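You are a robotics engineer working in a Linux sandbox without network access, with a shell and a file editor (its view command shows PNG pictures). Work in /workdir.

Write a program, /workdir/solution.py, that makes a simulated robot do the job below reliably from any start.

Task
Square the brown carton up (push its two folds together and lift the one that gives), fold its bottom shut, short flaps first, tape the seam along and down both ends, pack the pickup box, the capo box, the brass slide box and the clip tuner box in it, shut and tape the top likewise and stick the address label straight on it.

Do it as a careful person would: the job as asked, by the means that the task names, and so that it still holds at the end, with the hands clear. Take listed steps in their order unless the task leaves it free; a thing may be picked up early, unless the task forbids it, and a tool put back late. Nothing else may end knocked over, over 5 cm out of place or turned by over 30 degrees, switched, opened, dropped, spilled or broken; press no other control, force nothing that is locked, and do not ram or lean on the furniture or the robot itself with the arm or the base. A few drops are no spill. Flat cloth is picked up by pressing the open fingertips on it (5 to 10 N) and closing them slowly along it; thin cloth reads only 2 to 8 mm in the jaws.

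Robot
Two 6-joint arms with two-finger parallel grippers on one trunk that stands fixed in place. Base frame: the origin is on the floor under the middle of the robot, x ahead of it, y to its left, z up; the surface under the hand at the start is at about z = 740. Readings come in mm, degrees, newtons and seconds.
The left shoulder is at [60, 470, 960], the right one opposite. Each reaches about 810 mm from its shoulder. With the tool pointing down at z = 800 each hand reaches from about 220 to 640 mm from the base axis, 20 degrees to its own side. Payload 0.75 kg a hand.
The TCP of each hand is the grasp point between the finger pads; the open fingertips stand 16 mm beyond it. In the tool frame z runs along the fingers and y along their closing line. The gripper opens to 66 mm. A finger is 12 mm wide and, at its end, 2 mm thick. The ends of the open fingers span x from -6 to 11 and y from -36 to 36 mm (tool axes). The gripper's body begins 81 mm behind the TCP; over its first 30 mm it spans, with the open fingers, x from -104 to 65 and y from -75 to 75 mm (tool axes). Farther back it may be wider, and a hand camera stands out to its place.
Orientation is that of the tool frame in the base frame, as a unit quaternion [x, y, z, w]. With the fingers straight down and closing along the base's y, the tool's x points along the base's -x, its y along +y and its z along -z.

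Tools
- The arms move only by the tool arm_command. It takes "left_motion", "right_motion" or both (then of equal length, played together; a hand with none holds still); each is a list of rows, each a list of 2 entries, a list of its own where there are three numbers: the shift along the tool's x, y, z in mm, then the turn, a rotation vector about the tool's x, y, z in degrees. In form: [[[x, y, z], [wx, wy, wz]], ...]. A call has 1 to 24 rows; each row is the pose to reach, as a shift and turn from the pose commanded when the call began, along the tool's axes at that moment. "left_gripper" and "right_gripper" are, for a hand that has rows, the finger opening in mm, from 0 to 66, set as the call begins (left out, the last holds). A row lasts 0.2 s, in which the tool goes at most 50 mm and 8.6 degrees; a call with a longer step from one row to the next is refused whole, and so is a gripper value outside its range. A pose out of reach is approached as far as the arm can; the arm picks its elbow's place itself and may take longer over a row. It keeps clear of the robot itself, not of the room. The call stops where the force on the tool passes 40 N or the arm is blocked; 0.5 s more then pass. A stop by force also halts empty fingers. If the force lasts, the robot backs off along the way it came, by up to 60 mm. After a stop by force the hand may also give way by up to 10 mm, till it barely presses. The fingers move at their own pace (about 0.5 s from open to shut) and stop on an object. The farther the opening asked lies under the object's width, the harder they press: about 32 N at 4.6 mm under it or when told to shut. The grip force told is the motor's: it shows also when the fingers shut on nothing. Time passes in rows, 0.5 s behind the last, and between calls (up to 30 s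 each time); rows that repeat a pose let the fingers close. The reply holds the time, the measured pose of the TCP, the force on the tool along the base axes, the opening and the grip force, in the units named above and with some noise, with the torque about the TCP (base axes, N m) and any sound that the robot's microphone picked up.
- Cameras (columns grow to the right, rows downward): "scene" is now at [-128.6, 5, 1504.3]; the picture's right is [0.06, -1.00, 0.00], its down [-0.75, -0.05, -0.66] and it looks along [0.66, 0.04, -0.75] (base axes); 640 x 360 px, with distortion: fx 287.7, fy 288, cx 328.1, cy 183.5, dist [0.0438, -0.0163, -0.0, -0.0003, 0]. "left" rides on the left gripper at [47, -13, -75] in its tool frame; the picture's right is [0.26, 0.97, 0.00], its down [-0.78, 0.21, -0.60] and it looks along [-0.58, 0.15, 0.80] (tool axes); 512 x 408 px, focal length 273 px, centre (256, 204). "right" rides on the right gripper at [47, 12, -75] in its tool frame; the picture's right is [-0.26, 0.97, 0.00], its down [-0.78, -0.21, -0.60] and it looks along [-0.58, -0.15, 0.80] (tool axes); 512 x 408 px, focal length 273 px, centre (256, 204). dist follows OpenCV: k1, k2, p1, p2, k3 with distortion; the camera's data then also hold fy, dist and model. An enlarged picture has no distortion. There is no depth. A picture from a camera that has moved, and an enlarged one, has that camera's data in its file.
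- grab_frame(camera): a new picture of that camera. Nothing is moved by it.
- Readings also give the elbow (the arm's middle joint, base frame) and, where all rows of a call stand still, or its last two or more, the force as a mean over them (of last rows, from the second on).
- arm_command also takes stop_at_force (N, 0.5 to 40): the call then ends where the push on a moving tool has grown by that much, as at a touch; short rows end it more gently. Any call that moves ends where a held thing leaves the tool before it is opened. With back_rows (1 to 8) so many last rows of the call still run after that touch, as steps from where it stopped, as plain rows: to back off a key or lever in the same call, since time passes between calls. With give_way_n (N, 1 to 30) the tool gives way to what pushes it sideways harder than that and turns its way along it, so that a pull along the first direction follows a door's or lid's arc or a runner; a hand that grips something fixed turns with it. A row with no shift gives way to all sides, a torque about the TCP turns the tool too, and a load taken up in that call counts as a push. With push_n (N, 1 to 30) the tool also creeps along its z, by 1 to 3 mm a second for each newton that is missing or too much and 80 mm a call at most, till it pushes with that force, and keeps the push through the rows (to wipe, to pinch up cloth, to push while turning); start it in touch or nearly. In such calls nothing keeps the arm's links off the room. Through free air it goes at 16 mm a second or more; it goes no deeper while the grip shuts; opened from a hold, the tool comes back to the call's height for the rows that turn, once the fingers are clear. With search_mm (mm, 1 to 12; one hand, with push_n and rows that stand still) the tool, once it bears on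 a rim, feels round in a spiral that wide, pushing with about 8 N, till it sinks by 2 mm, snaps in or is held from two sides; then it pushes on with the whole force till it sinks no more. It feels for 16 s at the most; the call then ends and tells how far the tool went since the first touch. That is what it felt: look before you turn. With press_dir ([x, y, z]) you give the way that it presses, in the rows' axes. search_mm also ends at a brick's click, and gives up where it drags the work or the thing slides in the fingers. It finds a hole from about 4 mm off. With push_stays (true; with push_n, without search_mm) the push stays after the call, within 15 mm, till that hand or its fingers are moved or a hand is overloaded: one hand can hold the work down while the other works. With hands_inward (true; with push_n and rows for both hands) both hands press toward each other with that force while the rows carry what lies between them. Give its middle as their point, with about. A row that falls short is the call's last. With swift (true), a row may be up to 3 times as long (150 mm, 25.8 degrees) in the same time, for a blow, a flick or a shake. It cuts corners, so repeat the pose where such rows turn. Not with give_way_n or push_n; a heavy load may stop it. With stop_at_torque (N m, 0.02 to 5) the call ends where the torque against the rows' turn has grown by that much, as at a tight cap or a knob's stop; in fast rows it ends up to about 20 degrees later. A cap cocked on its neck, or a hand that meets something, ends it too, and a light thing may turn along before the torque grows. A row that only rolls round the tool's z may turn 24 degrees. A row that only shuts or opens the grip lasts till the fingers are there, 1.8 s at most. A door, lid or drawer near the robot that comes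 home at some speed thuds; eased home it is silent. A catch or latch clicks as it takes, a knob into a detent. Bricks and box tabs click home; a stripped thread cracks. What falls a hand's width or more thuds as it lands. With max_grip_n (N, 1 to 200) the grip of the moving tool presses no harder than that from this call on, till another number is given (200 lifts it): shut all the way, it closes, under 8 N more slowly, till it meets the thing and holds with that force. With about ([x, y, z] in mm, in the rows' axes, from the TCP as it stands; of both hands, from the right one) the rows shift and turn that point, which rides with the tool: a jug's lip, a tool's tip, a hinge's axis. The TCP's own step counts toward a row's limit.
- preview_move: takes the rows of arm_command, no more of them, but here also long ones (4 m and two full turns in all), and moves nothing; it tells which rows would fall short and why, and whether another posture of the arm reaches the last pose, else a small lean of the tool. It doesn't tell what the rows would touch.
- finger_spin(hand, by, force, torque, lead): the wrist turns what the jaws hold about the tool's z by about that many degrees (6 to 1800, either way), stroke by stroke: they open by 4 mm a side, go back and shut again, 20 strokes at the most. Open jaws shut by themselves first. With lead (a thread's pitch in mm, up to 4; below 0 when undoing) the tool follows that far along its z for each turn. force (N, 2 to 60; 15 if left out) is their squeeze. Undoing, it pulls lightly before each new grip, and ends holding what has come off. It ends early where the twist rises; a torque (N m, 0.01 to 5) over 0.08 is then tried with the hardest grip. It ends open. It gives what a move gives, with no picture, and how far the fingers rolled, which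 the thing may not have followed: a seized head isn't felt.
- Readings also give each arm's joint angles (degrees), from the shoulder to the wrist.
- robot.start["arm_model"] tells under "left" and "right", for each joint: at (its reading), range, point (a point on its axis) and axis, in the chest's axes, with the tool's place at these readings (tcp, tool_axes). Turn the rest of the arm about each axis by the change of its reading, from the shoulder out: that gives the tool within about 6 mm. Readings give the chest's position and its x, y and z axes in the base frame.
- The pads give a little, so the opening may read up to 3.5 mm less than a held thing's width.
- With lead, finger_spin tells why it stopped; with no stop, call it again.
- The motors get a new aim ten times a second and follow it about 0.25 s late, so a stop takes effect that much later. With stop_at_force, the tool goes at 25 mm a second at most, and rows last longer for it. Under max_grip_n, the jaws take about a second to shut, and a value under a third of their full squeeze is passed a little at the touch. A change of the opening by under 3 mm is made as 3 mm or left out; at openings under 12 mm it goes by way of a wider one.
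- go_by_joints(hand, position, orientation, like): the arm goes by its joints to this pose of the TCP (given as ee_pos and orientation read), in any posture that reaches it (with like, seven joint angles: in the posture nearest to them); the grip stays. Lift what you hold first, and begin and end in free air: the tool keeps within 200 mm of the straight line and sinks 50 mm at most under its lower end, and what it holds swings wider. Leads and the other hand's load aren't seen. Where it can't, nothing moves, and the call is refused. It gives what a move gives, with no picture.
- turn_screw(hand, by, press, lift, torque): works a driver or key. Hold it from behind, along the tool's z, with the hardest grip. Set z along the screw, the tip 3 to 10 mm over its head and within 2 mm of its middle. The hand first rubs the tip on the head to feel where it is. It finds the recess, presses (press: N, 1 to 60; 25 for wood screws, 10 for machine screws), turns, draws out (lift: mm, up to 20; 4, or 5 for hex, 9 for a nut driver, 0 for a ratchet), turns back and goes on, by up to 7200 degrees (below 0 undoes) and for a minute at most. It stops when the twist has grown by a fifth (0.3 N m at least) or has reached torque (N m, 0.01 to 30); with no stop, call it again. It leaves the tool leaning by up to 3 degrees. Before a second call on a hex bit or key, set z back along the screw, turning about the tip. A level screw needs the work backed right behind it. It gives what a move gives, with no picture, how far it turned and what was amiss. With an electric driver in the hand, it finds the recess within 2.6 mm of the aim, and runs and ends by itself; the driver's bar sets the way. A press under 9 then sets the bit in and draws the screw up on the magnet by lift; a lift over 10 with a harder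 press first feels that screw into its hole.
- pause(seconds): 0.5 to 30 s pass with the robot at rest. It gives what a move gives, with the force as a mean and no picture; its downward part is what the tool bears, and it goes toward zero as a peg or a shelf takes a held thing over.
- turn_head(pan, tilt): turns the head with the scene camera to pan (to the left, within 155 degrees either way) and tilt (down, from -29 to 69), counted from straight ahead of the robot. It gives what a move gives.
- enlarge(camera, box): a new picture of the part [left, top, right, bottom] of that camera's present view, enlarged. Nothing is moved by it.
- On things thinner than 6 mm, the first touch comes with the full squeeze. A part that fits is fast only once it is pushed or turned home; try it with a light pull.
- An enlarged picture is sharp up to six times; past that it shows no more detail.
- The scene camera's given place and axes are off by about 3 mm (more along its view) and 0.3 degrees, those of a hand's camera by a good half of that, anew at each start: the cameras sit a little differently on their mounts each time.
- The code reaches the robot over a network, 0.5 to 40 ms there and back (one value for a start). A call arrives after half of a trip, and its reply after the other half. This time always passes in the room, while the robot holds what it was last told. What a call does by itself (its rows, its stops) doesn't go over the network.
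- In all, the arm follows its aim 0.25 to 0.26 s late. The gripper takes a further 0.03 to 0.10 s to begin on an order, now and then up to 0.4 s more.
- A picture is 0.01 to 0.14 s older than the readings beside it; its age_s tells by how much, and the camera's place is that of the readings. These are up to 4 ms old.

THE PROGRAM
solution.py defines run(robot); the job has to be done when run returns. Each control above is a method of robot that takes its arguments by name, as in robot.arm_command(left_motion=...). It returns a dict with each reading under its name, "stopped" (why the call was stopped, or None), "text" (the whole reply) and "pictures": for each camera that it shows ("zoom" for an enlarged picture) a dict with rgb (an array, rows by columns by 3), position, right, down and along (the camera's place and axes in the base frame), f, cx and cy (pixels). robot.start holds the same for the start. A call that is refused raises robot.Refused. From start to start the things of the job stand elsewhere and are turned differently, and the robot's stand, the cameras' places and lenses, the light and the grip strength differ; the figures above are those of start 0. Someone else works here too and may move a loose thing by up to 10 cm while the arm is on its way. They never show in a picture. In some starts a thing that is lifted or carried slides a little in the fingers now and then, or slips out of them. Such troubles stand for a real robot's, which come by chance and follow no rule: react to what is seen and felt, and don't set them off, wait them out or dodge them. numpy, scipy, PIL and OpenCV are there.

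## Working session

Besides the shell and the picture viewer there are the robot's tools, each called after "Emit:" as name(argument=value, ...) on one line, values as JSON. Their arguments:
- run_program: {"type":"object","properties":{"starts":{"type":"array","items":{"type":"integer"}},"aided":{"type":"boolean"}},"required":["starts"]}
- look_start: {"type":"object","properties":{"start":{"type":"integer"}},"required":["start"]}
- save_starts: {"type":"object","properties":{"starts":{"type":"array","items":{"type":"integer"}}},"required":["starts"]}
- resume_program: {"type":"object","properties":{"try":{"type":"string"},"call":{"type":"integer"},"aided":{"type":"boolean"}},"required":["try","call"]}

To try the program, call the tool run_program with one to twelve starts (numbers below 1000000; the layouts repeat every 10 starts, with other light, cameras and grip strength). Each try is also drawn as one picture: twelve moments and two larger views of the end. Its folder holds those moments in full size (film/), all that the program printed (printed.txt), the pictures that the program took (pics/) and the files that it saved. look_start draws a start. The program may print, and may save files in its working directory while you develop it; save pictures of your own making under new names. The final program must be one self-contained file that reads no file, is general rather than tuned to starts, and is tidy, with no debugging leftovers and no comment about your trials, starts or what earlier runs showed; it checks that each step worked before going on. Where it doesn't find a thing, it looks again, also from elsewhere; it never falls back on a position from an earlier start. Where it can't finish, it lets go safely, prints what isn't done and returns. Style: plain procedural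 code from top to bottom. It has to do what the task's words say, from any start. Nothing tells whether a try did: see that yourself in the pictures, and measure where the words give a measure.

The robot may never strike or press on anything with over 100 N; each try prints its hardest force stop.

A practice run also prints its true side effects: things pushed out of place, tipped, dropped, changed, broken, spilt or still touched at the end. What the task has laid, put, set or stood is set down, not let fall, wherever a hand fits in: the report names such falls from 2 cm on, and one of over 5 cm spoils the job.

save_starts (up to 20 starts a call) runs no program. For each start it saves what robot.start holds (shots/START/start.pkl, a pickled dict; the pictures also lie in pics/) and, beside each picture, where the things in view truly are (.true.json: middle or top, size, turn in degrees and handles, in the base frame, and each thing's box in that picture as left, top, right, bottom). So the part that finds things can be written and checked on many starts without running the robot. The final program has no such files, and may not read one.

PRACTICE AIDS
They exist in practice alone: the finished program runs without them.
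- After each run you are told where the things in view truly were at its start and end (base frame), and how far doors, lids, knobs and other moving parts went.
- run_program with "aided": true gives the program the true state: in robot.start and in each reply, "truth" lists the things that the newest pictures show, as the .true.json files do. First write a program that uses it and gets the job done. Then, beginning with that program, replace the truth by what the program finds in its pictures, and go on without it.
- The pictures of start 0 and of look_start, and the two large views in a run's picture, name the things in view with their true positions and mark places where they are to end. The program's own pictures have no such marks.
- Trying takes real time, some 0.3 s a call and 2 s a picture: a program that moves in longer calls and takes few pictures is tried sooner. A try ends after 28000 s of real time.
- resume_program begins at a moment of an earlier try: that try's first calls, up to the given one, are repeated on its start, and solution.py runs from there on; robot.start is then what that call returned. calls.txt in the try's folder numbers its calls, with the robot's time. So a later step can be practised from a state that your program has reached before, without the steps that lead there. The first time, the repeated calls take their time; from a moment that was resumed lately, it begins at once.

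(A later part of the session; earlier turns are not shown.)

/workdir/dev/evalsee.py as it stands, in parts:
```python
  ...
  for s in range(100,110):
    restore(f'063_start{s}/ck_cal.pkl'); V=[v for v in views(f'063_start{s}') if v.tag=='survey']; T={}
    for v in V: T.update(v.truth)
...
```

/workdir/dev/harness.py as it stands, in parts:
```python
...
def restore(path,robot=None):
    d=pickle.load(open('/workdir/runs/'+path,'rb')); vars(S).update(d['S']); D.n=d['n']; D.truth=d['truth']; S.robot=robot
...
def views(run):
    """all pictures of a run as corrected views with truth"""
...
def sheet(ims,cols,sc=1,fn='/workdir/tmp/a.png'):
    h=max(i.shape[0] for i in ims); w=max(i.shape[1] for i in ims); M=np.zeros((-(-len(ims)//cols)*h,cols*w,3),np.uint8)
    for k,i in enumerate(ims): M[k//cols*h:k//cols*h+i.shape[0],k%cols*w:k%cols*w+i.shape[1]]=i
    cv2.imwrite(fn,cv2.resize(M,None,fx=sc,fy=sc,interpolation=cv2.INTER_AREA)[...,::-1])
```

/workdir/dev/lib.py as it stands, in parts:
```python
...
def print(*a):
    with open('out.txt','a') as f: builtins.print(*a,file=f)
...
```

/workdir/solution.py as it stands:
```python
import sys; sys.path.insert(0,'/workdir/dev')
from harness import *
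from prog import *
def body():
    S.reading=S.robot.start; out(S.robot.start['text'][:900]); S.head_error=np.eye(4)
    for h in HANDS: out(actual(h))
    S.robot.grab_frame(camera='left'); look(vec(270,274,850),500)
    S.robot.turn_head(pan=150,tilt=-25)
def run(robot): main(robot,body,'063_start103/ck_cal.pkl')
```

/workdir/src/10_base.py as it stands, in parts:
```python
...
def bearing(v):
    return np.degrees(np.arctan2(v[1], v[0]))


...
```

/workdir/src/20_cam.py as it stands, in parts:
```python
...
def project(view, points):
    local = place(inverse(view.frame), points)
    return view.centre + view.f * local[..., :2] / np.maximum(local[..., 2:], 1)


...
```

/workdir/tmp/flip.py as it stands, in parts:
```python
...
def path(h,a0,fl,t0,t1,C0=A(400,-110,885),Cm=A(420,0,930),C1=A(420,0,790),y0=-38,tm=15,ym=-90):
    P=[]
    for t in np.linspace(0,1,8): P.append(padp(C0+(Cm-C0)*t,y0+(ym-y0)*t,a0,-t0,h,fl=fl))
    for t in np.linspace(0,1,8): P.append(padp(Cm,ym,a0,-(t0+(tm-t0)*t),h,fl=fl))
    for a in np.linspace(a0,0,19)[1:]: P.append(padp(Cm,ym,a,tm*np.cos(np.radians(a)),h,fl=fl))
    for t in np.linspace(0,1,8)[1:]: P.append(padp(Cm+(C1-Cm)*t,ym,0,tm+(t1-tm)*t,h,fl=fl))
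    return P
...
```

View /workdir/tmp/a.png

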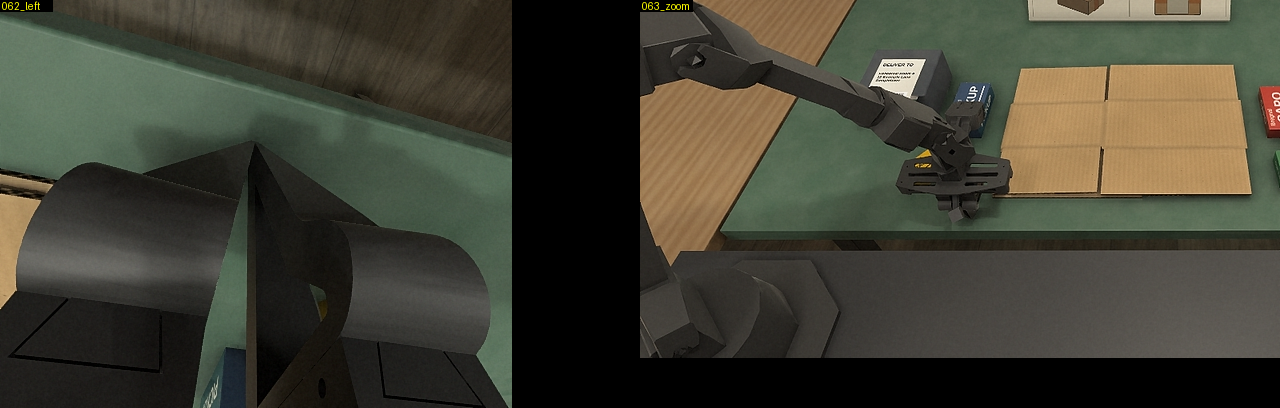

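```bash
cd /workdir; sed -n '/^def tool/,$p' dev/lib.py | grep -v '^\s*$' | sed -n '/^def ramp/,$p' | head -120; cat dev/exp_standup.py dev/exp_hold.py dev/exp_shut.py
```

```text
def ramp(h,Hg,d,sl,end,look,t0=48,L=28,V=4,stops=(20,40,60,90)):
    n=lambda a:up*np.cos(np.radians(a))+d*np.sin(np.radians(a))
    c=np.sqrt(1-sl@sl); sg=np.sign(np.cross(d,-up)@-sl)
    def pose(a,dz=0):
        t=np.interp(a,[40,100],[t0,0]); R=frame(-n(t)*c+sl,sg*n(t+90)); b=max(a,t+22)
        return tip(Hg+85*n(a)-L*n(b)-3*n(b+90)+up*dz,R)
    As=list(range(0,end+1,5))
    P,Q=plan(h,[pose(0,25)]+[pose(a) for a in As],flip=False)
    jmove(h,[ikp(h,P[0][0]+A(0,0,40)-unit(sl)*60,P[0][1]),Q[0]],**{h[0]+'g':0})
    goto(**{h:P[0]}); off=g.cmd[h][0]-P[0][0]-3*up; rep('ready',[h]); look()
    way=[lean(h,(p[0]+off,p[1]),-up*V+d*1.5) for p in P[1:]]
    i=0
    for s in list(stops)+[end]:
        j=As.index(s)+1
        if j>i: move(**{h:way[i:j]},step=8,hold=1); rep(str(s),[h]); look()
        i=j
    move(**{h:[sh(h,up*60),sh(h,up*160-unit(sl)*50)]},step=15); look()
GRIP=(A(-188,33.6,0),tool(180,-42))
def getgun():
    G=(A(516,-443,769)+Rz(5)@A(141.5,-50.5,0),Rz(5)); g.mem['gun0']=G; jmove('right',[ikp('right',A(300,-450,1100),tool(0))],rg=66)
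    P=comp(G,(GRIP[0],Rz(3)@GRIP[1])); q=ikp('right',*P)
    qa=ikp('right',P[0]+up*90,P[1]); qa[3:]=q[3:]
    qb=ikp('right',P[0]+up*200,P[1]); qb[3:]=q[3:]
    jmove('right',[qb,qa]); goto(right=(P[0]+up*35,P[1])); goto(right=P,step=10)
    move(rg=0,hold=5); jmove('right',[qa,qb],step=3); g.mem['grip']=GRIP
def regrip():
    if 'red tape gun' not in g.truth: snap()
    if 'red tape gun' not in g.truth: print('no gun',list(g.truth)); return
    G=gun_pose(comp(meas('right'),inv(g.mem['grip']))[1]); g.mem['grip']=comp(inv(G),meas('right')); return G
def gunp(S,d,ln,F=None):
    P=comp((S,gunR(d,ln)),g.mem['grip'])
    return P if F is None else lean('right',P,F+up*5.5,at=inv(g.mem['grip'])[0])
def gunrep(C,u,tag=''):
    if 'red tape gun' not in g.truth: print('   no gun',tag); return
    G=gun_pose(comp(meas('right'),inv(g.mem['grip']))[1]); v=np.cross(up,u); X=G[0]-C; a=-G[1][:,0]
    print(f'  [{g.n}] {tag} roller',A(X@u,X@v,X[2]),'lean',round(np.degrees(np.arctan2(-a@u,a[2]))),'axle',round(np.degrees(np.arcsin(G[1][2,2]))),round(np.degrees(np.arcsin(G[1][:,2]@u))),'F',np.array(g.r['right_force']))
def reach(h,poses,gap,high=60):
    """go over the first pose and settle there; returns the offset to add to later poses"""
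    P,Q=plan(h,poses,flip=False)
    jmove(h,[ikp(h,P[0][0]+up*high,P[0][1]),Q[0]],**{h[0]+'g':gap}); goto(**{h:P[0]})
    return g.cmd[h][0]-P[0][0]-3*up
def arcpt(Hg,d,a,rho): return Hg+rho*(up*np.cos(np.radians(a))+d*np.sin(np.radians(a)))
def putgun():
    G=g.mem['gun0']; P=comp(G,g.mem['grip']); P=(P[0],Rz(8)@P[1]); q=ikp('right',*P)
    qa=ikp('right',P[0]+up*90,P[1]); qa[3:]=q[3:]
    qb=ikp('right',P[0]+up*220,P[1]); qb[3:]=q[3:]
    jmove('right',[qb,qa],step=4); goto(right=(P[0]+up*35,P[1]),n=1); move(right=sh('right',-up*30),step=8,hold=1); move(rg=66,hold=3); move(right=sh('right',up*30)); jmove('right',[qa,qb])
def press(h,d,F,to=None,n=8,**kw):
    """push along d with F; the creep is added to the commanded pose from the readings"""
    R=g.cmd[h][1]
    return move(**{h:to or g.cmd[h]},hold=n,push_n=F,press_dir=(R.T@d).tolist(),**kw)
def near_ik(h,p,R):
    q=qnow(h); c=[ikp(h,p,R,s) for s in (1,-1)]; c=[q+(x-q+180)%360-180 for x in c]
    return min(c,key=lambda x:abs(x-q).sum())
def sync(h): jgo(h,*meas(h),like=g.r[h+'_joint angles'])
def padp(C,yaw,a,al,h,half=124,F=0):
    u=hz(yaw); s=1 if h=='left' else -1; d=rotv(u,a)@-up
    z=s*u*np.cos(np.radians(al))+d*np.sin(np.radians(al)); x=-unit(d-z*(d@z))
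    P=tip(C-s*u*(half+3),np.column_stack([x,np.cross(z,x),z]))
    return lean(h,P,s*u*F+up*.6) if F else P
def padp(C,az,a,al,h,out=0,F=0):
    e=hz(az); s=1 if h=='left' else -1; d=rotv(e,a)@-up; side=rotv(e,a-180)@np.cross(up,e)
    z=s*e*np.cos(np.radians(al))+d*np.sin(np.radians(al)); x=-unit(d-z*(d@z))
    P=tip(C-s*e*(128+out)-s*8.6*side,np.column_stack([x,np.cross(z,x),z]))
    return lean(h,P,s*e*F+up*.6) if F else P
import sys; sys.path.insert(0,'/workdir/dev')
from lib import *
def look(): zoom(A(450,-30,880),280); flaps()
def run(robot):
    init(robot,'/workdir/runs/026_start0/ck_square.pkl')
    C=A(452,-81,740); yaw=-74; C1=A(430,-70,740); yaw1=-40; sl=np.radians(40)
    def hand(b,k=0,dz=12,back=0):
        f=np.sin(np.radians(b)); y=yaw+(yaw1-yaw)*k; u=hz(y); v=np.cross(up,u)
        E=(C+135*np.cross(up,hz(yaw)))*(1-f)+(C1-87*v)*f
        Q=rotv(u,-b); z=Q@(v*np.cos(sl)+u*np.sin(sl))
        return (E+Q@(-247*v+174*up-25*u)+up*dz-z*back,frame(z,Q@up))
    P,Q=plan('left',[hand(0,0,0,65),hand(0,0,0)]+[hand(b) for b in range(0,91,10)]+[hand(90,k/4) for k in range(1,5)]+[hand(90,1,0),hand(90,1,0,70)])
    move(right=sh('right',A(-60,-260,120)))
    jmove('left',[ikp('left',P[0][0]+A(-50,60,120),P[0][1]),ikp('left',P[0][0]+A(-30,20,20),P[0][1]),Q[0]],lg=60); goto(left=P[0]); rep('before',['left']); look()
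    goto(left=P[1],step=15); move(lg=0,hold=4); rep('pinch',['left']); look()
    for a,b in ((2,7),(7,12),(12,16),(16,17)):
        move(left=P[a:b],step=15,turn=5,hold=1); rep('',['left']); look()
    ckpt('held')
    move(lg=50,hold=3); look(); move(left=P[17],step=15); move(left=sh('left',A(-60,200,30))); look(); ckpt('stand')
import sys; sys.path.insert(0,'/workdir/dev')
from lib import *
def look(): zoom(A(450,-60,940),200); flaps()
def run(robot):
    init(robot,'/workdir/runs/038_start0/ck_short.pkl'); look()
    C,u,w=geo(); v=np.cross(up,u)
    def hold(z,t=38):
        n=lambda a:up*np.cos(np.radians(a))-u*np.sin(np.radians(a))
        R=frame(-n(t)*.975+v*.22,n(t+90))
        if R[:,0]@v>0: R=R@Rz(180)
        return tip(C+62*u+48*v+up*z+34.5*n(t+90),R)
    P,Q=plan('left',[(hold(z)[0]-u*b,hold(z)[1]) for z,b in ((105,25),(70,5),(35,0),(0,0))],flip=False)
    Hg=C-85*w+4*up+75*u
    n=lambda a:up*np.cos(np.radians(a))+v*np.sin(np.radians(a))
    az=np.degrees(np.arctan2(v[1],v[0]))+25
    def push(a,dz=0):
        p=np.interp(a,[30,90],[95,45]); R=tool(az,p)
        E=Hg+85*n(a); dd=np.interp(a,[45,65],[25,-18])
        under=tool(az,p-0)[:,2]*np.cos(.21)-tool(az,p)[:,0]*np.sin(.21)
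        X=E+(under*dd if dd>0 else n(a)*dd)-R[:,0]*7+up*dz
        return tip(X,R)
    P2,Q2=plan('right',[push(0,25)]+[push(a) for a in range(0,91,5)],flip=False)
    jmove('left',[ikp('left',P[0][0]+A(-50,50,60),P[0][1]),Q[0]],lg=66); goto(left=P[0]); off=g.cmd['left'][0]-P[0][0]-3*up; look()
    move(left=[(p[0]+off,p[1]) for p in P[1:3]],step=10); rep('',['left']); look()
    move(left=lean('left',(P[3][0]+off,P[3][1]),-4*up),step=10); rep('',['left']); look(); ckpt('hold')
    jmove('right',[ikp('right',P2[0][0]+A(-30,-90,50),P2[0][1]),Q2[0]],rg=0); goto(right=P2[0]); off=g.cmd['right'][0]-P2[0][0]-3*up; rep('',['right']); look()
    way=[lean('right',(p[0]+off,p[1]),-up*5+v*1.5) for p in P2[1:]]
    move(right=way[:4],step=8,hold=1); rep('',['right']); look()
    move(right=way[4:8],step=8,hold=1); rep('',['right']); look()
    move(left=[sh('left',up*50),sh('left',up*110-u*25),sh('left',up*170-u*120)],step=15); look()
    move(right=way[8:13],step=8,hold=1); rep('',['right']); look()
    move(right=way[13:],step=8,hold=1); rep('',['right']); look(); ckpt('front')
import sys; sys.path.insert(0,'/workdir/dev')
from lib import *
def look(): zoom(A(430,-140,940),260); flaps()
def run(robot):
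    init(robot,'/workdir/runs/042_start0/ck_long.pkl'); look()
    C,u,v=geo(); yaw=T('brown carton')['yaw']; C[2]=930
    move(left=sh('left',-u*80+up*60))
    R=tool(yaw+115,35); P=[tip(arcpt(C-85*v+70*u,v,a,62),R) for a in range(30,91,10)]
    off=reach('right',P,0)
    move(right=[lean('right',(p+off,R),-up*8*i/6) for i,(p,R) in enumerate(P)],step=8,hold=1); rep('front',['right']); look()
    C,u,v=geo(); yaw=T('brown carton')['yaw']; C[2]=930
    R=tool(yaw,45); P=[tip(arcpt(C+85*v-60*u,-v,a,60)-25*v,R) for a in range(10,91,10)]
    off=reach('left',[(P[0][0]+up*50,R)]+P,50)
    W=[lean('left',(p+off,R),-up*9*i/8) for i,(p,R) in enumerate(P)]
    for w in (W[:3],W[3:6],W[6:]): move(left=w,step=8,hold=1); rep('back',['left']); look()
    move(right=[sh('right',up*50),sh('right',up*120-v*100)],left=sh('left',-up*6)); rep(); look(); ckpt('shut')
    getgun(); look(); ckpt('gun')
    C,u,v=geo(); C[2]=928; g.mem['C']=(C,u)
    S=C+u*(122+12+25)-up*50
    P,Q=plan('right',[gunp(S+up*60+u*20,-u,0),gunp(S,-u,-10)],flip=False)
    jmove('right',[Q[0]]); goto(right=P[1]); look(); regrip(); gunrep(C,u); goto(right=gunp(S,-u,-10)); look(); gunrep(C,u); ckpt('start')
```

```bash
cd /workdir && cat dev/exp_flip.py dev/exp_label.py dev/geo.py; grep -n "def gunR" -A4 dev/lib.py; grep -n "def tool\|def frame\|def tip\|def lean" -A3 dev/lib.py | head -40; for r in 024 025 026; do echo == $r; cat runs/${r}_start0/solution.py | tail -n +3; done
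```

```text
import sys; sys.path.insert(0,'/workdir/dev')
from lib import *
def look(tag='',w=150):
    zoom(A(340,-60,900),w); gunrep(C,u,tag); flaps()
def run(robot):
    global C,u
    init(robot,'/workdir/runs/054_start0/ck_edge.pkl'); C,u=g.mem['C']; v=np.cross(up,u)
    off=A(7.2,-1.2,-3.7)-v*24
    def P(x,z,ln,F): p,R=gunp(C+u*x+up*z,-u,ln,F); return (p+off,R)
    move(right=P(-134,-25,70,3*u),step=5,turn=3,hold=1); look('F3')
    press('right',u,5,n=10); look('pressed')
    press('right',u,5,sh('right',-up*40),n=2,step=4); look('down')
    S=comp(g.cmd['right'],inv(g.mem['grip']))[0]
    for l in (45,35,25):
        r=move(right=gunp(S,-u,l),turn=3,hold=1)
        if 'snap' in r.get('heard',''): break
    move(right=[sh('right',-u*60),sh('right',-u*60+up*130)],step=15); sync('right'); move(right=sh('right',A(30,-250,20))); look('away')
    move(left=[sh('left',up*80),sh('left',up*130+A(-60,200,0))]); look()
    putgun(); look('',260); ckpt('taped')
    C,u,v=geo(); az=T('brown carton')['yaw']-36; C[2]=928-60
    w=lambda *a,**k:{h:padp(*a,h=h,**k) for h in H}
    for h in H:
        P,Q=plan(h,[padp(C+up*100,az,180,-35,h,out=60)],flip=False); jmove(h,[ikp(h,A(300,330 if h=='left' else -400,1100),tool(0)),Q[0]],**{h[0]+'g':50})
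    goto(**w(C,az,180,-35,out=45),step=15); look('',260); rep()
    off={h:g.cmd[h][0]-padp(C,az,180,-35,h,out=45)[0] for h in H}; print(off)
    def go(ws,**k): both([{h:(x[h][0]+off[h],x[h][1]) for h in H} for x in ws],**k)
    go([w(C,az,180,-35),w(C,az,180,-35,F=8)],step=6,hold=2); rep('sq'); look('',260)
    Cm=A(420,-30,950); go([w(C+up*60,az,180,-35,F=8)],step=10,hold=1); rep('up'); look('',260); C+=up*60
    go([w(C+(Cm-C)*t,az+(-85-az)*t,180,-35+20*t,F=8) for t in np.linspace(0,1,5)],step=15,turn=4); rep('yaw'); look('',260)
    for r in ((180,90),(90,0)): go([w(Cm,-85,a,15*np.cos(np.radians(a)),F=8) for a in np.linspace(*r,10)],step=15,turn=6); rep('roll'); look('',260)
    C1=A(440,-30,800); go([w(Cm+(C1-Cm)*t,-85,0,15+30*min(1,t*1.5),F=8) for t in np.linspace(0,1,8)],step=10,turn=4,hold=2); rep('down'); look('',260)
    go([w(C1,-85,0,45,out=40),w(C1+up*100,-85,0,45,out=80)],step=10); look('',260); ckpt('flipped')
import sys; sys.path.insert(0,'/workdir/dev')
from lib import *
def look(tag):
    zoom(L0,110); t=g.truth.get('address label'); d=t and A(*t['centre'])-L0; print('  L',tag,t and (A(d@u,d@v,d[2]),t['yaw'],t['tilt']),g.truth.get('brown carton',{}).get('centre'))
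def run(robot):
    global L0,u,v
    init(robot,'/workdir/runs/057_start0/ck_label.pkl')
    head(0,45); u=hz(-61); v=np.cross(up,u); L0=A(385,-75,928.5)
    R=frame(hz(-88)*np.cos(np.radians(23))-up*np.sin(np.radians(23)),up)
    P,Q=plan('left',[tip(L0-60*u+up*80,R),tip(L0-35*u+up*70,R)],flip=False)
    jmove('left',[Q[0]],step=3); goto(left=P[1],step=10); look('over')
    for x,z in ((-38,45),(-43,20),(-45,6)): goto(left=tip(L0+x*u+up*z,R),step=8,n=1); look(z)
    ckpt('laid')
    Rr=tool(75,20); o=reach('right',[tip(L0+38*u+up*30,Rr)],0)
    move(right=lean('right',tip(L0+38*u+o,Rr),-8*up),step=8,hold=2); look('pressed')
    move(lg=14,hold=3); look('open')
    move(left=sh('left',-hz(-88)*40),step=6,hold=1); look('out')
    move(left=sh('left',-hz(-88)*60+up*40),step=15); look('away')
    move(right=sh('right',-u*80),step=8,hold=1); look('wiped')
    move(right=[sh('right',up*50),sh('right',up*80-v*150)]); look('end')
import numpy as np, cv2, pickle, json
from scipy.spatial.transform import Rotation as Rot
def load_pic(path):
    from PIL import Image
    d=json.load(open(path[:-4]+'.json'))
    d={k:(np.array(v,float) if isinstance(v,list) else v) for k,v in d.items()}
    d['rgb']=np.array(Image.open(path).convert('RGB')); return d
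def project(pic,X):
    d=np.asarray(X,float)-pic['position']; z=d@pic['along']
    x,y=(d@pic['right'])/z,(d@pic['down'])/z
    if pic.get('dist') is not None:
        k1,k2,p1,p2,k3=pic['dist']; r2=np.minimum(x*x+y*y,3); g=1+k1*r2+k2*r2**2+k3*r2**3
        x,y=x*g+2*p1*x*y+p2*(r2+2*x*x), y*g+p1*(r2+2*y*y)+2*p2*x*y
    return np.stack([pic['cx']+pic['f']*x,pic['cy']+pic.get('fy',pic['f'])*y],-1)
def ray(pic,u):
    u=np.asarray(u,float)
    x=(u[...,0]-pic['cx'])/pic['f']; y=(u[...,1]-pic['cy'])/pic.get('fy',pic['f'])
    if pic.get('dist') is not None:
        k1,k2,p1,p2,k3=pic['dist']; x0,y0=x,y
        for _ in range(8):
            r2=x*x+y*y; g=1+k1*r2+k2*r2**2+k3*r2**3
            x,y=(x0-2*p1*x*y-p2*(r2+2*x*x))/g,(y0-p1*(r2+2*y*y)-2*p2*x*y)/g
    return x[...,None]*pic['right']+y[...,None]*pic['down']+pic['along']
def onplane(pic,u,z):
    d=ray(pic,u); return pic['position']+d*((z-pic['position'][2])/d[...,2])[...,None]
def top(pic,z,xr,yr,res):
    xs=np.arange(xr[1],xr[0],-res); ys=np.arange(yr[1],yr[0],-res)
    X,Y=np.meshgrid(xs,ys,indexing='ij'); u=project(pic,np.stack([X,Y,np.full_like(X,z)],-1).astype(float)).astype(np.float32)
    return cv2.remap(pic['rgb'],u[...,0],u[...,1],cv2.INTER_CUBIC)
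141:def gunR(d,lean):
142-    X=-(up*np.cos(np.radians(lean))+d*np.sin(np.radians(lean))); Z=np.cross(up,d); return np.column_stack([X,np.cross(Z,X),Z])
143-def comp(a,b): return (a[0]+a[1]@b[0],a[1]@b[1])
144-def inv(a): return (-a[1].T@a[0],a[1].T)
145-def gun_true():
17:def tool(yaw=0,pitch=0,roll=0):
18-    """down, facing yaw; pitch>0 swings the fingers forward (along yaw)"""
19-    return Rz(yaw)@Ry(-pitch)@Rx(roll)@DOWN
20-def call(name,**kw):
--
132:def lean(h,pose,F,at=(0,0,16)):
133-    """commanded pose for which the tool at pose exerts F at the tool point at"""
134-    p,R=pose; q=near_ik(h,p,R)
135-    w=np.r_[F,np.cross(R@A(*at)/1000,F)]
--
138:def tip(X,R): return (np.array(X,float)-16*R[:,2],R)
139-up=A(0,0,1)
140-def hz(a): return A(np.cos(np.radians(a)),np.sin(np.radians(a)),0)
141-def gunR(d,lean):
--
215:def frame(z,y): z=unit(z); y=unit(y-z*(y@z)); return np.column_stack([np.cross(y,z),y,z])
216-def rotv(ax,a): return Rot.from_rotvec(unit(ax)*np.radians(a)).as_matrix()
217-def margin(Q): return min((Q-LIM[:,0]).min(),(LIM[:,1]-Q).min(),abs(Q[:,4]).min(),Q[:,2].min()-30)
218-def plan(h,poses,flip=True):
== 024
def look(): zoom(A(450,0,850),260); tru()
def pads(C,u,a,al,out,F,half=123):
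    d=Rot.from_rotvec(u*np.radians(a)).apply(-up); w={}
    for h,s in (('left',1),('right',-1)):
        z=s*u*np.cos(np.radians(al))+d*np.sin(np.radians(al)); x=unit(d-z*(d@z)); R=np.column_stack([x,np.cross(z,x),z])
        w[h]=tip(C-s*u*(half+out+3),R)
        if F: w[h]=lean(h,w[h],s*u*F)
    return w
def both(ws,**kw): return move(**{h:[w[h] for w in ws] for h in H},**kw)
def run(robot):
    init(robot,('015_start0',55))
    yaw=-77; u=hz(yaw); v=np.cross(up,u)
    L=A(448,-36,743)-120*u
    RL=tool(-60,50)
    def top(th,dz=0):
        t=np.radians(th); return tip(L+u*(175+170*np.cos(t))+up*(6+170*np.sin(t)+dz),RL)
    move(right=sh('right',up*60+u*120))
    move(left=(top(90,70)[0]-u*150,RL))
    goto(left=top(75,40)); move(left=lean('left',top(75),-6*up),step=8,hold=1); rep('on',['left']); look()
    def sweep(a,b):
        move(left=[lean('left',top(t),-6*up) for t in np.linspace(a,b,int(abs(b-a)/5)+1)[1:]],step=15,hold=1); rep(b,['left']); look()
    sweep(75,148); sweep(148,90); move(left=top(90,50),step=6); look()
    ckpt('square')
    move(left=sh('left',-u*280+up*30)); snap()
    t=g.truth['brown carton']; c=t['centre']; C0=A(c[0],c[1],828); u=hz(t['yaw'])
    sgn=1; a0=-45*sgn; F=6
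    for h in H: jmove(h,[ikp(h,*pads(C0+up*130,u,a0,35,40,0)[h])],**{h[0]+'g':66})
    rep('over'); print(qnow('left'),qnow('right'))
    goto(**pads(C0,u,a0,35,25,0)); look()
    both([pads(C0,u,a0,35,0,F)],step=8,hold=2); rep('sq'); look()
    C1=A(420,0,876); u1=hz(-90); lift=up*90
    both([pads(C0+lift*k/3,u,a0,35,0,F) for k in (1,2,3)],step=15); rep('lift'); look()
    for ks in ((1,2,3),(4,5,6)):
        both([pads(C0+lift+(C1-C0)*[1,1,0]*k/6,unit(u+(u1-u)*k/6),a0+sgn*15*k,35,0,F) for k in ks],step=15,turn=5); rep('turn'); look()
    both([pads(C1-up*3,u1,-a0,35,0,F)],step=10,hold=1); rep('down'); look()
    both([pads(C1,u1,-a0,35,35,0)],step=8); both([pads(C1+up*100,u1,-a0,35,90,0)]); look(); ckpt('stand')
== 025
def ang(tag):
    zoom(A(450,0,850),260); t=g.truth; print(tag,'t',g.r['time_s'],t['left wall']['now'] if 'left wall' in t else None,t.get('back wall',{}).get('now'),t.get('brown carton',{}).get('centre'),t.get('brown carton',{}).get('tilt'),meas('left')[0],g.r['left_force'])
def run(robot):
    init(robot,'/workdir/runs/015_start0/ck_held.pkl')
    yaw=-78; u=hz(yaw)
    L=A(443,-19,743)-120*u
    RL=tool(yaw,25)
    def top(th,dz=0):
        t=np.radians(th); return tip(L+u*(40+170*np.cos(t))+up*(3+170*np.sin(t)+dz),RL)
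    def sweep(a,b):
        move(left=[lean('left',top(t),-6*up) for t in np.linspace(a,b,int(abs(b-a)/5)+1)[1:]],step=15,hold=1); ang(b)
    ang('start')
    for k in range(3): call('pause',seconds=30); ang('pause')
    move(left=[top(94,20),top(94,40)],step=5); ang('released')
    call('pause',seconds=30); ang('pause')
== 026
def look(): zoom(A(450,0,850),260); tru()
def run(robot):
    init(robot,'/workdir/runs/015_start0/ck_held.pkl')
    yaw=-78; u=hz(yaw)
    L=A(443,-17,743)-120*u
    RR=tool(yaw+180,30)
    def top(th,dz=0):
        t=np.radians(th); return tip(L+u*(215+170*np.cos(t))+up*(3+170*np.sin(t)+dz),RR)
    move(right=top(92,60),rg=60)
    goto(right=top(92,25)); move(right=lean('right',top(92),-5*up),step=8,hold=1); rep('on'); look()
    move(left=[sh('left',up*40),sh('left',up*80-u*220)],step=20); look(); ckpt('rheld')
    def sweep(a,b):
        move(right=[lean('right',top(t),-4*up) for t in np.linspace(a,b,int(abs(b-a)/5)+1)[1:]],step=15,hold=1); rep(b,['right']); look()
    sweep(92,125); sweep(125,152); sweep(152,120); sweep(120,90); move(right=top(90,50),step=6); look()
    ckpt('square')
    move(right=sh('right',u*100+up*30)); snap()
    t=g.truth['brown carton']; c=t['centre']; C0=A(c[0],c[1],828); u=hz(t['yaw']); F=6
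    both([pads(C0+up*130,u,0,50,0)],lg=44,rg=44)
    goto(**pads(C0,u,0,25,0)); look()
    both([pads(C0,u,0,0,F)],step=8,hold=2); rep('sq'); look()
    C1=A(420,0,876); u1=hz(-90); lift=up*90
    both([pads(C0+lift*k/3,u,0,0,F) for k in (1,2,3)],step=15); rep('lift'); look()
    for ks in ((1,2,3),(4,5,6)):
        both([pads(C0+lift+(C1-C0)*[1,1,0]*k/6,unit(u+(u1-u)*k/6),-15*k,0,F) for k in ks],step=15,turn=5); rep('turn'); look()
    both([pads(C1+up*3,u1,-90,0,F)],step=10,hold=1); rep('down'); look()
    both([pads(C1+up*5,u1,-90,35,0)],step=8); both([pads(C1+up*150,u1,-45,90,0)]); look(); ckpt('stand')
```

```bash
cd /workdir && for r in 013 014 015; do echo == $r; cat runs/${r}_start0/solution.py | tail -n +3; done; tail -30 runs/015_start0/out.txt | cut -c1-220; python3 - <<'E'
import sys; sys.path.insert(0,'/workdir/dev')
from harness import *
from prog import *
from builtins import print
ims=[]
for s in range(100,110):
    restore(f'063_start{s}/ck_cal.pkl'); V=[v for v in views(f'063_start{s}') if v.tag=='survey']; v=V[0]
    xs=np.arange(800,130,-2.6); ys=np.arange(620,-640,-2.6); Xg,Yg=np.meshgrid(xs,ys,indexing='ij')
    u=project(v,np.stack([Xg,Yg,np.full_like(Xg,750)],-1)).astype(np.float32)
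    im=cv2.remap(v.rgb,u[...,0],u[...,1],cv2.INTER_CUBIC); cv2.putText(im,str(s),(3,15),0,.5,(255,255,0)); ims.append(im); print(s,S.leaflet[:2,3],round(bearing(S.leaflet[:,0])))
sheet(ims,3)
E
```

```text
== 013
def ori(kind,yaw,pitch,s):
    return tool(yaw,pitch)@Rz({'x-':0,'y':s*90}[kind])
def look(): zoom(A(450,50,820),240); tru()
def run(robot):
    init(robot,('012_start0',42))
    yaw=-80; u=A(np.cos(np.radians(yaw)),np.sin(np.radians(yaw)),0); up=A(0,0,1)
    B=A(449,87,743)+120*u
    def arc(th,pitch,deep):
        t=np.radians(th); R=ori('y',yaw+180,pitch,-1)
        return tip(B+170*(u*np.cos(t)+up*np.sin(t))+deep*R[:,2],R)
    move(right=sh('right',up*40+u*20))
    p,R=arc(17,52,-40)
    jgo('right',p+up*40,R); move(rg=30)
    goto(right=arc(17,52,-15)); goto(right=arc(17,52,14)); rep('fork'); look()
    for th,pt in ((30,52),(50,52),(70,50),(90,45)):
        move(right=lean('right',arc(th,pt,14),-3*u-up*2*th/90),step=10,hold=1); rep(th,['right']); look()
    ckpt('90')
    move(right=[arc(90,45,0),arc(80,45,-10),arc(70,45,-30),arc(50,45,-60)],step=10,hold=2); look()
    call('pause',seconds=5); look()
== 014
def ori(kind,yaw,pitch,s):
    return tool(yaw,pitch)@Rz({'x-':0,'y':s*90}[kind])
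def look(): zoom(A(450,20,820),240); tru()
def run(robot):
    init(robot,('011_start0',26))
    yaw=-80; u=A(np.cos(np.radians(yaw)),np.sin(np.radians(yaw)),0); up=A(0,0,1); v=np.cross(up,u)
    L=A(450,87,740)-120*u
    pr,RR=meas('right'); C0=L+u*(240+170*np.cos(np.radians(69.4)))+up*(5+170*np.sin(np.radians(69.4))); off=pr-C0; print(off)
    def right(L,th,F): 
        t=np.radians(th); return lean('right',(L+u*(240+170*np.cos(t))+up*(3+170*np.sin(t))+off,RR),F)
    for s,th in ((30,75),(60,82),(90,88),(110,93)):
        Lk=L+u*s-v*s*0.2
        move(lean('left',tip(Lk-2*u+up*1.5,ori('y',yaw,46,-1)),2*u-up*1),right(Lk,th,-2*u-up*3),step=8,hold=1); rep(th); look()
    ckpt('93')
    move(left=[sh('left',-u*60+up*20),sh('left',-u*130+up*100)],step=15); look()
    for th in (105,120,135):
        move(right=right(Lk,th,-1*u-up*4),step=8,hold=1); rep(th,['right']); look()
    ckpt('135')
    move(right=sh('right',u*20+up*25),step=8); look()
    move(right=sh('right',u*60+up*50),step=8); look()
    call('pause',seconds=5); look()
== 015
def look(): zoom(A(450,20,820),240); tru()
def run(robot):
    init(robot,'/workdir/runs/014_start0/ck_93.pkl')
    yaw=-78; u=A(np.cos(np.radians(yaw)),np.sin(np.radians(yaw)),0); up=A(0,0,1); v=np.cross(up,u)
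    move(left=[sh('left',-u*60+up*20),sh('left',-u*100+up*100),sh('left',-u*100+up*200)],step=20); look()
    L=A(443,-19,743)-120*u
    RL=tool(yaw,25)
    def top(th,dz=0):
        t=np.radians(th); return tip(L+u*(40+170*np.cos(t))+up*(3+170*np.sin(t)+dz),RL)
    move(left=(sh('left',up*0)[0],RL),lg=60)
    goto(left=top(94,30)); move(left=lean('left',top(94),-6*up),step=8,hold=1); rep('on'); look()
    move(right=[sh('right',u*30),sh('right',u*120+up*50)],step=20); look()
    ckpt('held')
    def sweep(a,b):
        move(left=[lean('left',top(t),-6*up) for t in np.linspace(a,b,int(abs(b-a)/5)+1)[1:]],step=15,hold=1); rep(b,['left']); look()
    def release(th):
        move(left=[top(th,20),top(th,40),(top(th)[0]*[1,1,0]+[0,0,980],RL)],step=5); print('released from',th); look()
    sweep(94,120); ckpt('120'); sweep(120,140); ckpt('140'); release(140)
    call('pause',seconds=10); look()
   T  rw=94 rbf=-0 rtf=-0 bw=86 lw=94 bbf=0 btf=0 ltf=0 lbf=0 fbf=0 | carton ([444.0, -19.0, 742.0], -78.0, 0) | inside None
[43] on | l p[423.4  78.8 931.1] e[ 3.2 -1.6 11.3] r[-0.9 -1.  -0. ] F[ 0.1 -0.7  7.9] gap60.1 | r p[ 466.3 -142.1  920.7] e[ 2.7 -2.5 -3.9] r[-0.1  0.8 -0.5] F[5.9 4.4 1.2] gap40.0
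   T  rw=92 bw=88 lw=92 rbf=-0 rtf=-0 btf=0 bbf=0 ltf=0 lbf=0 fbf=0 | carton ([443.0, -17.0, 742.0], -78.0, 0) | inside None
   T  bw=88 lw=92 btf=0 bbf=0 ltf=0 lbf=0 rw=92 rbf=-0 rtf=-0 ftf=0 | carton ([443.0, -17.0, 742.0], -78.0, 0) | inside None
CKPT held 46
[47] 120 | l p[408.5 150.5 909.5] e[ 4.1 -1.3 10.1] r[-0.3 -1.1  0.2] F[2.5 0.4 9.1] gap60.1
   T  bw=61 lw=119 btf=0 ltf=0 bbf=0 lbf=0 rw=119 rbf=-0 rtf=-0 ftf=0 | carton ([445.0, -20.0, 742.0], -78.0, 0) | inside None
CKPT 120 48
[49] 140 | l p[393.7 194.4 861.8] e[-0.8 -1.4 -1. ] r[ 0.2  0.2 -0. ] F[ 4.8 -4.2 -0.2] gap60.5
   T  lw=133 bw=47 ltf=0 lbf=0 btf=0 bbf=0 rw=133 rbf=-0 rtf=-0 | carton ([446.0, -32.0, 770.0], -77.0, 14) | inside [398.0, -22.0, 854.0]
CKPT 140 50
released from 140
   T  rw=75 rbf=-0 bw=105 rtf=-0 lw=75 bbf=0 btf=0 ltf=0 lbf=0 | carton ([448.0, -36.0, 742.0], -77.0, 0) | inside None
   T  rw=75 rbf=-0 bw=105 rtf=-0 lw=75 bbf=0 btf=0 ltf=0 lbf=0 | carton ([448.0, -36.0, 742.0], -77.0, 0) | inside None
100 [656.4 -86. ] -2
101 [608.9  43.9] 2
102 [ 637.4 -120.3] -17
103 [704.6  75.1] 0
104 [631.6  47.7] -2
105 [760.   70.7] 0
106 [659.9  50.6] -9
107 [661.3  59.3] 0
108 [611.9  71.9] 0
109 [697.6  98.9] -3
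```

View /workdir/tmp/a.png

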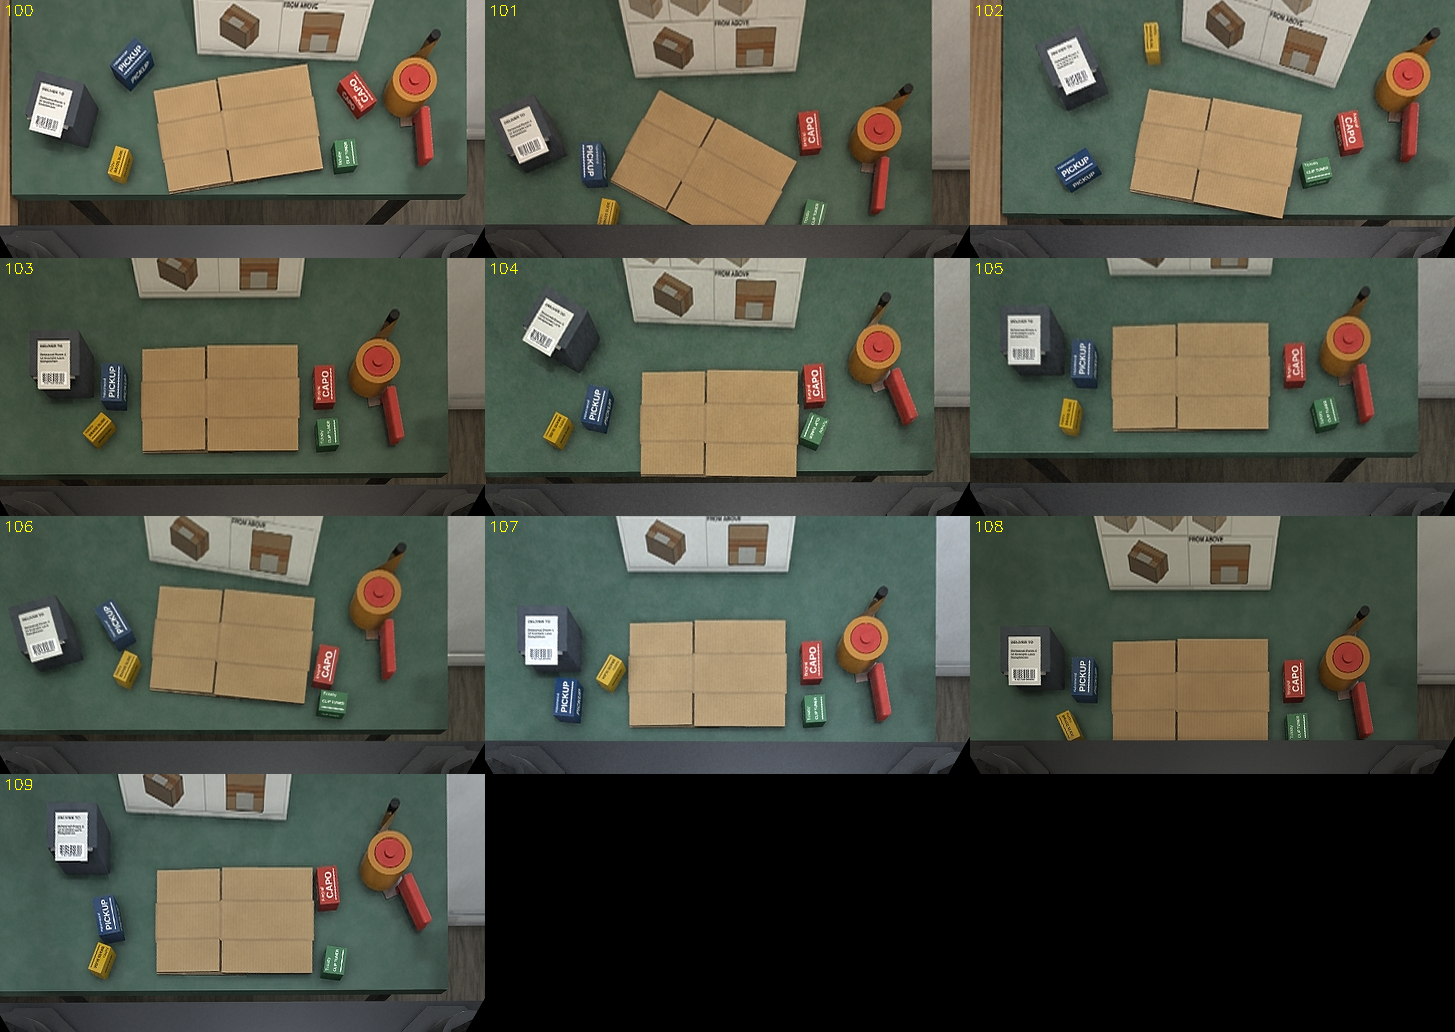

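```bash
cd /workdir && cat runs/011_start0/solution.py | tail -n +3; cat runs/011_start0/out.txt runs/011_start0/printed.txt 2>/dev/null | cut -c1-200 | head -36
```

```text
def folds():
    c=g.truth['brown carton']; a=np.radians(c['yaw']); u=A(np.cos(a),np.sin(a),0); C=A(*c['centre'][:2],740)
    return C-120*u,C+290*u,u,c['yaw']
def ori(kind,yaw,pitch,s):
    return tool(yaw,pitch)@Rz({'x-':0,'y':s*90}[kind])
def look(): zoom(A(450,50,820),240); tru()
def run(robot):
    init(robot)
    head(0,45)
    L,Rr,u,yaw=folds()
    RL=ori('y',yaw,32,-1); RR=ori('x-',yaw+180,5,1)
    up=A(0,0,1)
    goto(tip(L-15*u+up*80,RL),tip(Rr+15*u+up*80,RR),lg=0,rg=40)
    goto(tip(L-15*u+up*12,RL),tip(Rr+15*u+up*12,RR))
    PL,PR=tip(L-2*u,RL),tip(Rr+8*u+up*2,RR)
    move(lean('left',tip(L-15*u,RL),-6*up),lean('right',tip(Rr+15*u+up*2,RR),-3*up),step=10); rep('down')
    move(lean('left',PL,6*u-4*up),lean('right',PR,-6*u-2*up),step=10); rep('6')
    for F,z in ((8,10),(10,15),(12,20),(15,25),(18,25)):
        r=move(lean('left',PL,F*u-up*3),lean('right',(PR[0]+up*z,RR),-F*u+2*up),step=5,hold=4); rep(F); look()
        if g.truth['left wall']['now']>7: break
    arc=lambda th:(PR[0]+170*(-u*(1-np.cos(np.radians(th)))+up*np.sin(np.radians(th))),RR)
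    for th,F in ((20,8),(35,4),(50,3),(70,2),(90,2)):
        RL=ori('y',yaw,32+th/90*13,-1)
        r=move(lean('left',tip(L-2*u,RL),F*u-up*3),lean('right',arc(th),-F*u),step=10,hold=2); rep(th); look()
    ckpt('sq90')
    move(right=[arc(70),arc(50),sh('right',u*120)],step=10); look()
    call('pause',seconds=10); look()
[9] down | l p[428.2 230.4 751.3] e[ 2.6 -1.6  3.7] r[-0.3 -0.3  0.2] F[-5.1  2.8  5.1] gap0.0 | r p[ 496.7 -215.   757.9] e[-1.2  0.9  3.8] r[ 0.3  0.2 -0.2] F[-6.5 -3.6  6. ] gap40.0
[10] 6 | l p[426.7 213.  752.7] e[1.7 5.7 0.3] r[0.2 0.3 0.4] F[-7.2  5.   3.4] gap0.0 | r p[ 498. -212.  758.] e[  9.4 -22.4   0.7] r[-0.5  0.6 -1.9] F[ -3.5 -11.3   8.5] gap40.6
[11] 8 | l p[430.  213.8 752.8] e[ 5.8 10.6 -1.7] r[ 0.7 -0.2  1.2] F[-3.3  7.6  1.7] gap0.0 | r p[ 496.1 -211.4  759.3] e[  8.1 -29.8 -13.9] r[-1.4  1.8 -2.9] F[-0.3 -9.7 -3.1] gap40.0
   T  lw=2 ltf=0 bw=178 rbf=-0 lbf=0 ftf=0 bbf=0 btf=0 fbf=0 | carton ([447.0, 87.0, 742.0], -81.0, 0) | inside [403.0, 80.0, 829.0]
[13] 10 | l p[429.7 213.9 752.8] e[ 6.9 14.5 -2.7] r[ 0.7 -0.1  1.3] F[-3.8  7.9  0.1] gap0.0 | r p[ 495.8 -210.9  761.9] e[ 11.2 -35.6 -17. ] r[-1.7  1.9 -3.5] F[  1.5 -10.2  -4.3] gap40.0
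   T  lw=2 ltf=0 bw=178 rbf=-0 lbf=0 ftf=0 bbf=0 btf=0 fbf=0 | carton ([446.0, 87.0, 743.0], -80.0, 1) | inside [402.0, 80.0, 830.0]
[15] 12 | l p[430.1 214.2 752.6] e[ 8.8 18.5 -3.9] r[1.  0.  1.9] F[-2.8 11.8  1. ] gap0.0 | r p[ 498.  -209.8  769.1] e[ 16.9 -40.7 -15.4] r[-1.8  1.5 -4.3] F[ 7.2 -9.6 -4.6] gap40.0
   T  lw=6 ltf=0 bw=174 rbf=-0 lbf=0 ftf=0 bbf=0 btf=0 fbf=0 | carton ([446.0, 87.0, 742.0], -80.0, 0) | inside [402.0, 79.0, 828.0]
[17] 15 | l p[430.  213.8 752.8] e[11.  23.6 -5.3] r[1.1 0.2 2.5] F[-3.8 14.   2.5] gap0.0 | r p[ 497.  -209.4  774. ] e[ 21.3 -49.6 -16.5] r[-2.4  1.7 -5. ] F[  4.1 -13.8  -3.1] gap40.0
   T  lw=7 ltf=0 bw=173 rbf=-0 lbf=0 ftf=0 bbf=0 btf=0 fbf=0 | carton ([445.0, 87.0, 742.0], -80.0, 0) | inside [402.0, 79.0, 828.0]
[19] 20 | l p[432.7 214.1 754.1] e[ 8.7 10.2  0.1] r[ 0.7 -0.3  1. ] F[0.  5.5 2.6] gap0.0 | r p[ 495.5 -204.7  802.7] e[ 11.5 -32.6 -15.9] r[-1.3  1.6 -3.2] F[ 0.1 -9.9 -4. ] gap40.0
   T  lw=14 ltf=0 bw=166 rbf=-0 lbf=0 ftf=0 bbf=0 btf=0 fbf=0 | carton ([448.0, 87.0, 745.0], -80.0, 1) | inside [403.0, 81.0, 831.0]
[21] 35 | l p[432.6 216.8 752.7] e[5.8 5.  1.1] r[ 0.3 -0.4  0.8] F[-1.9  5.1  3.2] gap0.0 | r p[ 498.8 -193.4  842.6] e[ 11.9 -28.9 -14. ] r[-1.2  1.4 -2.9] F[ 0.9 -9.4 -2.8] gap40.0
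   T  lw=14 ltf=0 bw=166 rbf=-0 lbf=0 ftf=0 bbf=0 btf=0 fbf=0 | carton ([449.0, 90.0, 756.0], -80.0, 7) | inside [404.0, 93.0, 842.0]
[23] 50 | l p[433.2 218.9 751.8] e[5.8 4.8 1.1] r[ 0.2 -0.2  0.7] F[-1.1  3.1  2.4] gap0.0 | r p[ 491.2 -152.7  883.5] e[  7.9 -14.6  -5.5] r[-0.5  0.8 -1.2] F[-5.9 -7.8 -2.1] gap40.0
   T  lw=46 ltf=0 bw=134 rbf=-0 lbf=0 ftf=0 bbf=0 btf=0 fbf=0 | carton ([450.0, 91.0, 744.0], -80.0, 1) | inside [406.0, 85.0, 831.0]
[25] 70 | l p[430.9 215.9 751.9] e[ 2.9 -0.7  2.3] r[ 0.2 -0.2 -0.1] F[-0.1  0.5  1.3] gap0.0 | r p[ 482.9 -100.3  919.9] e[ 6.3 -9.4  1.7] r[-0.1  0.5 -0.9] F[-10.4 -11.3  -2.1] gap40.0
   T  lw=69 rw=69 ltf=0 bw=111 lbf=0 rbf=-0 rtf=-0 ftf=0 bbf=0 | carton ([450.0, 87.0, 745.0], -79.0, 1) | inside [406.0, 80.0, 832.0]
Traceback (most recent call last):
  File "solution.py", line 26, in run
    r=move(lean('left',tip(L-2*u,RL),F*u-up*3),lean('right',arc(th),-F*u),step=10,hold=2); rep(th); look()
                                               ~~~~^^^^^^^^^^^^^^^^^^^^^^
  File "/workdir/dev/lib.py", line 125, in lean
    p2,R2,_,_=fk(h,q+np.degrees(jac(h,q).T@w/KJ)); return p2,R2
                                ~~~^^^^^
  File "/workdir/dev/lib.py", line 112, in jac
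    p,R,_,_=fk(h,q); J=np.zeros((6,6))
            ~~^^^^^
  File "/workdir/dev/kin.py", line 11, in fk
    if len(q)==7: q=q[[0,1,3,4,5,6]]
       ~~~^^^
TypeError: len() of unsized object
```

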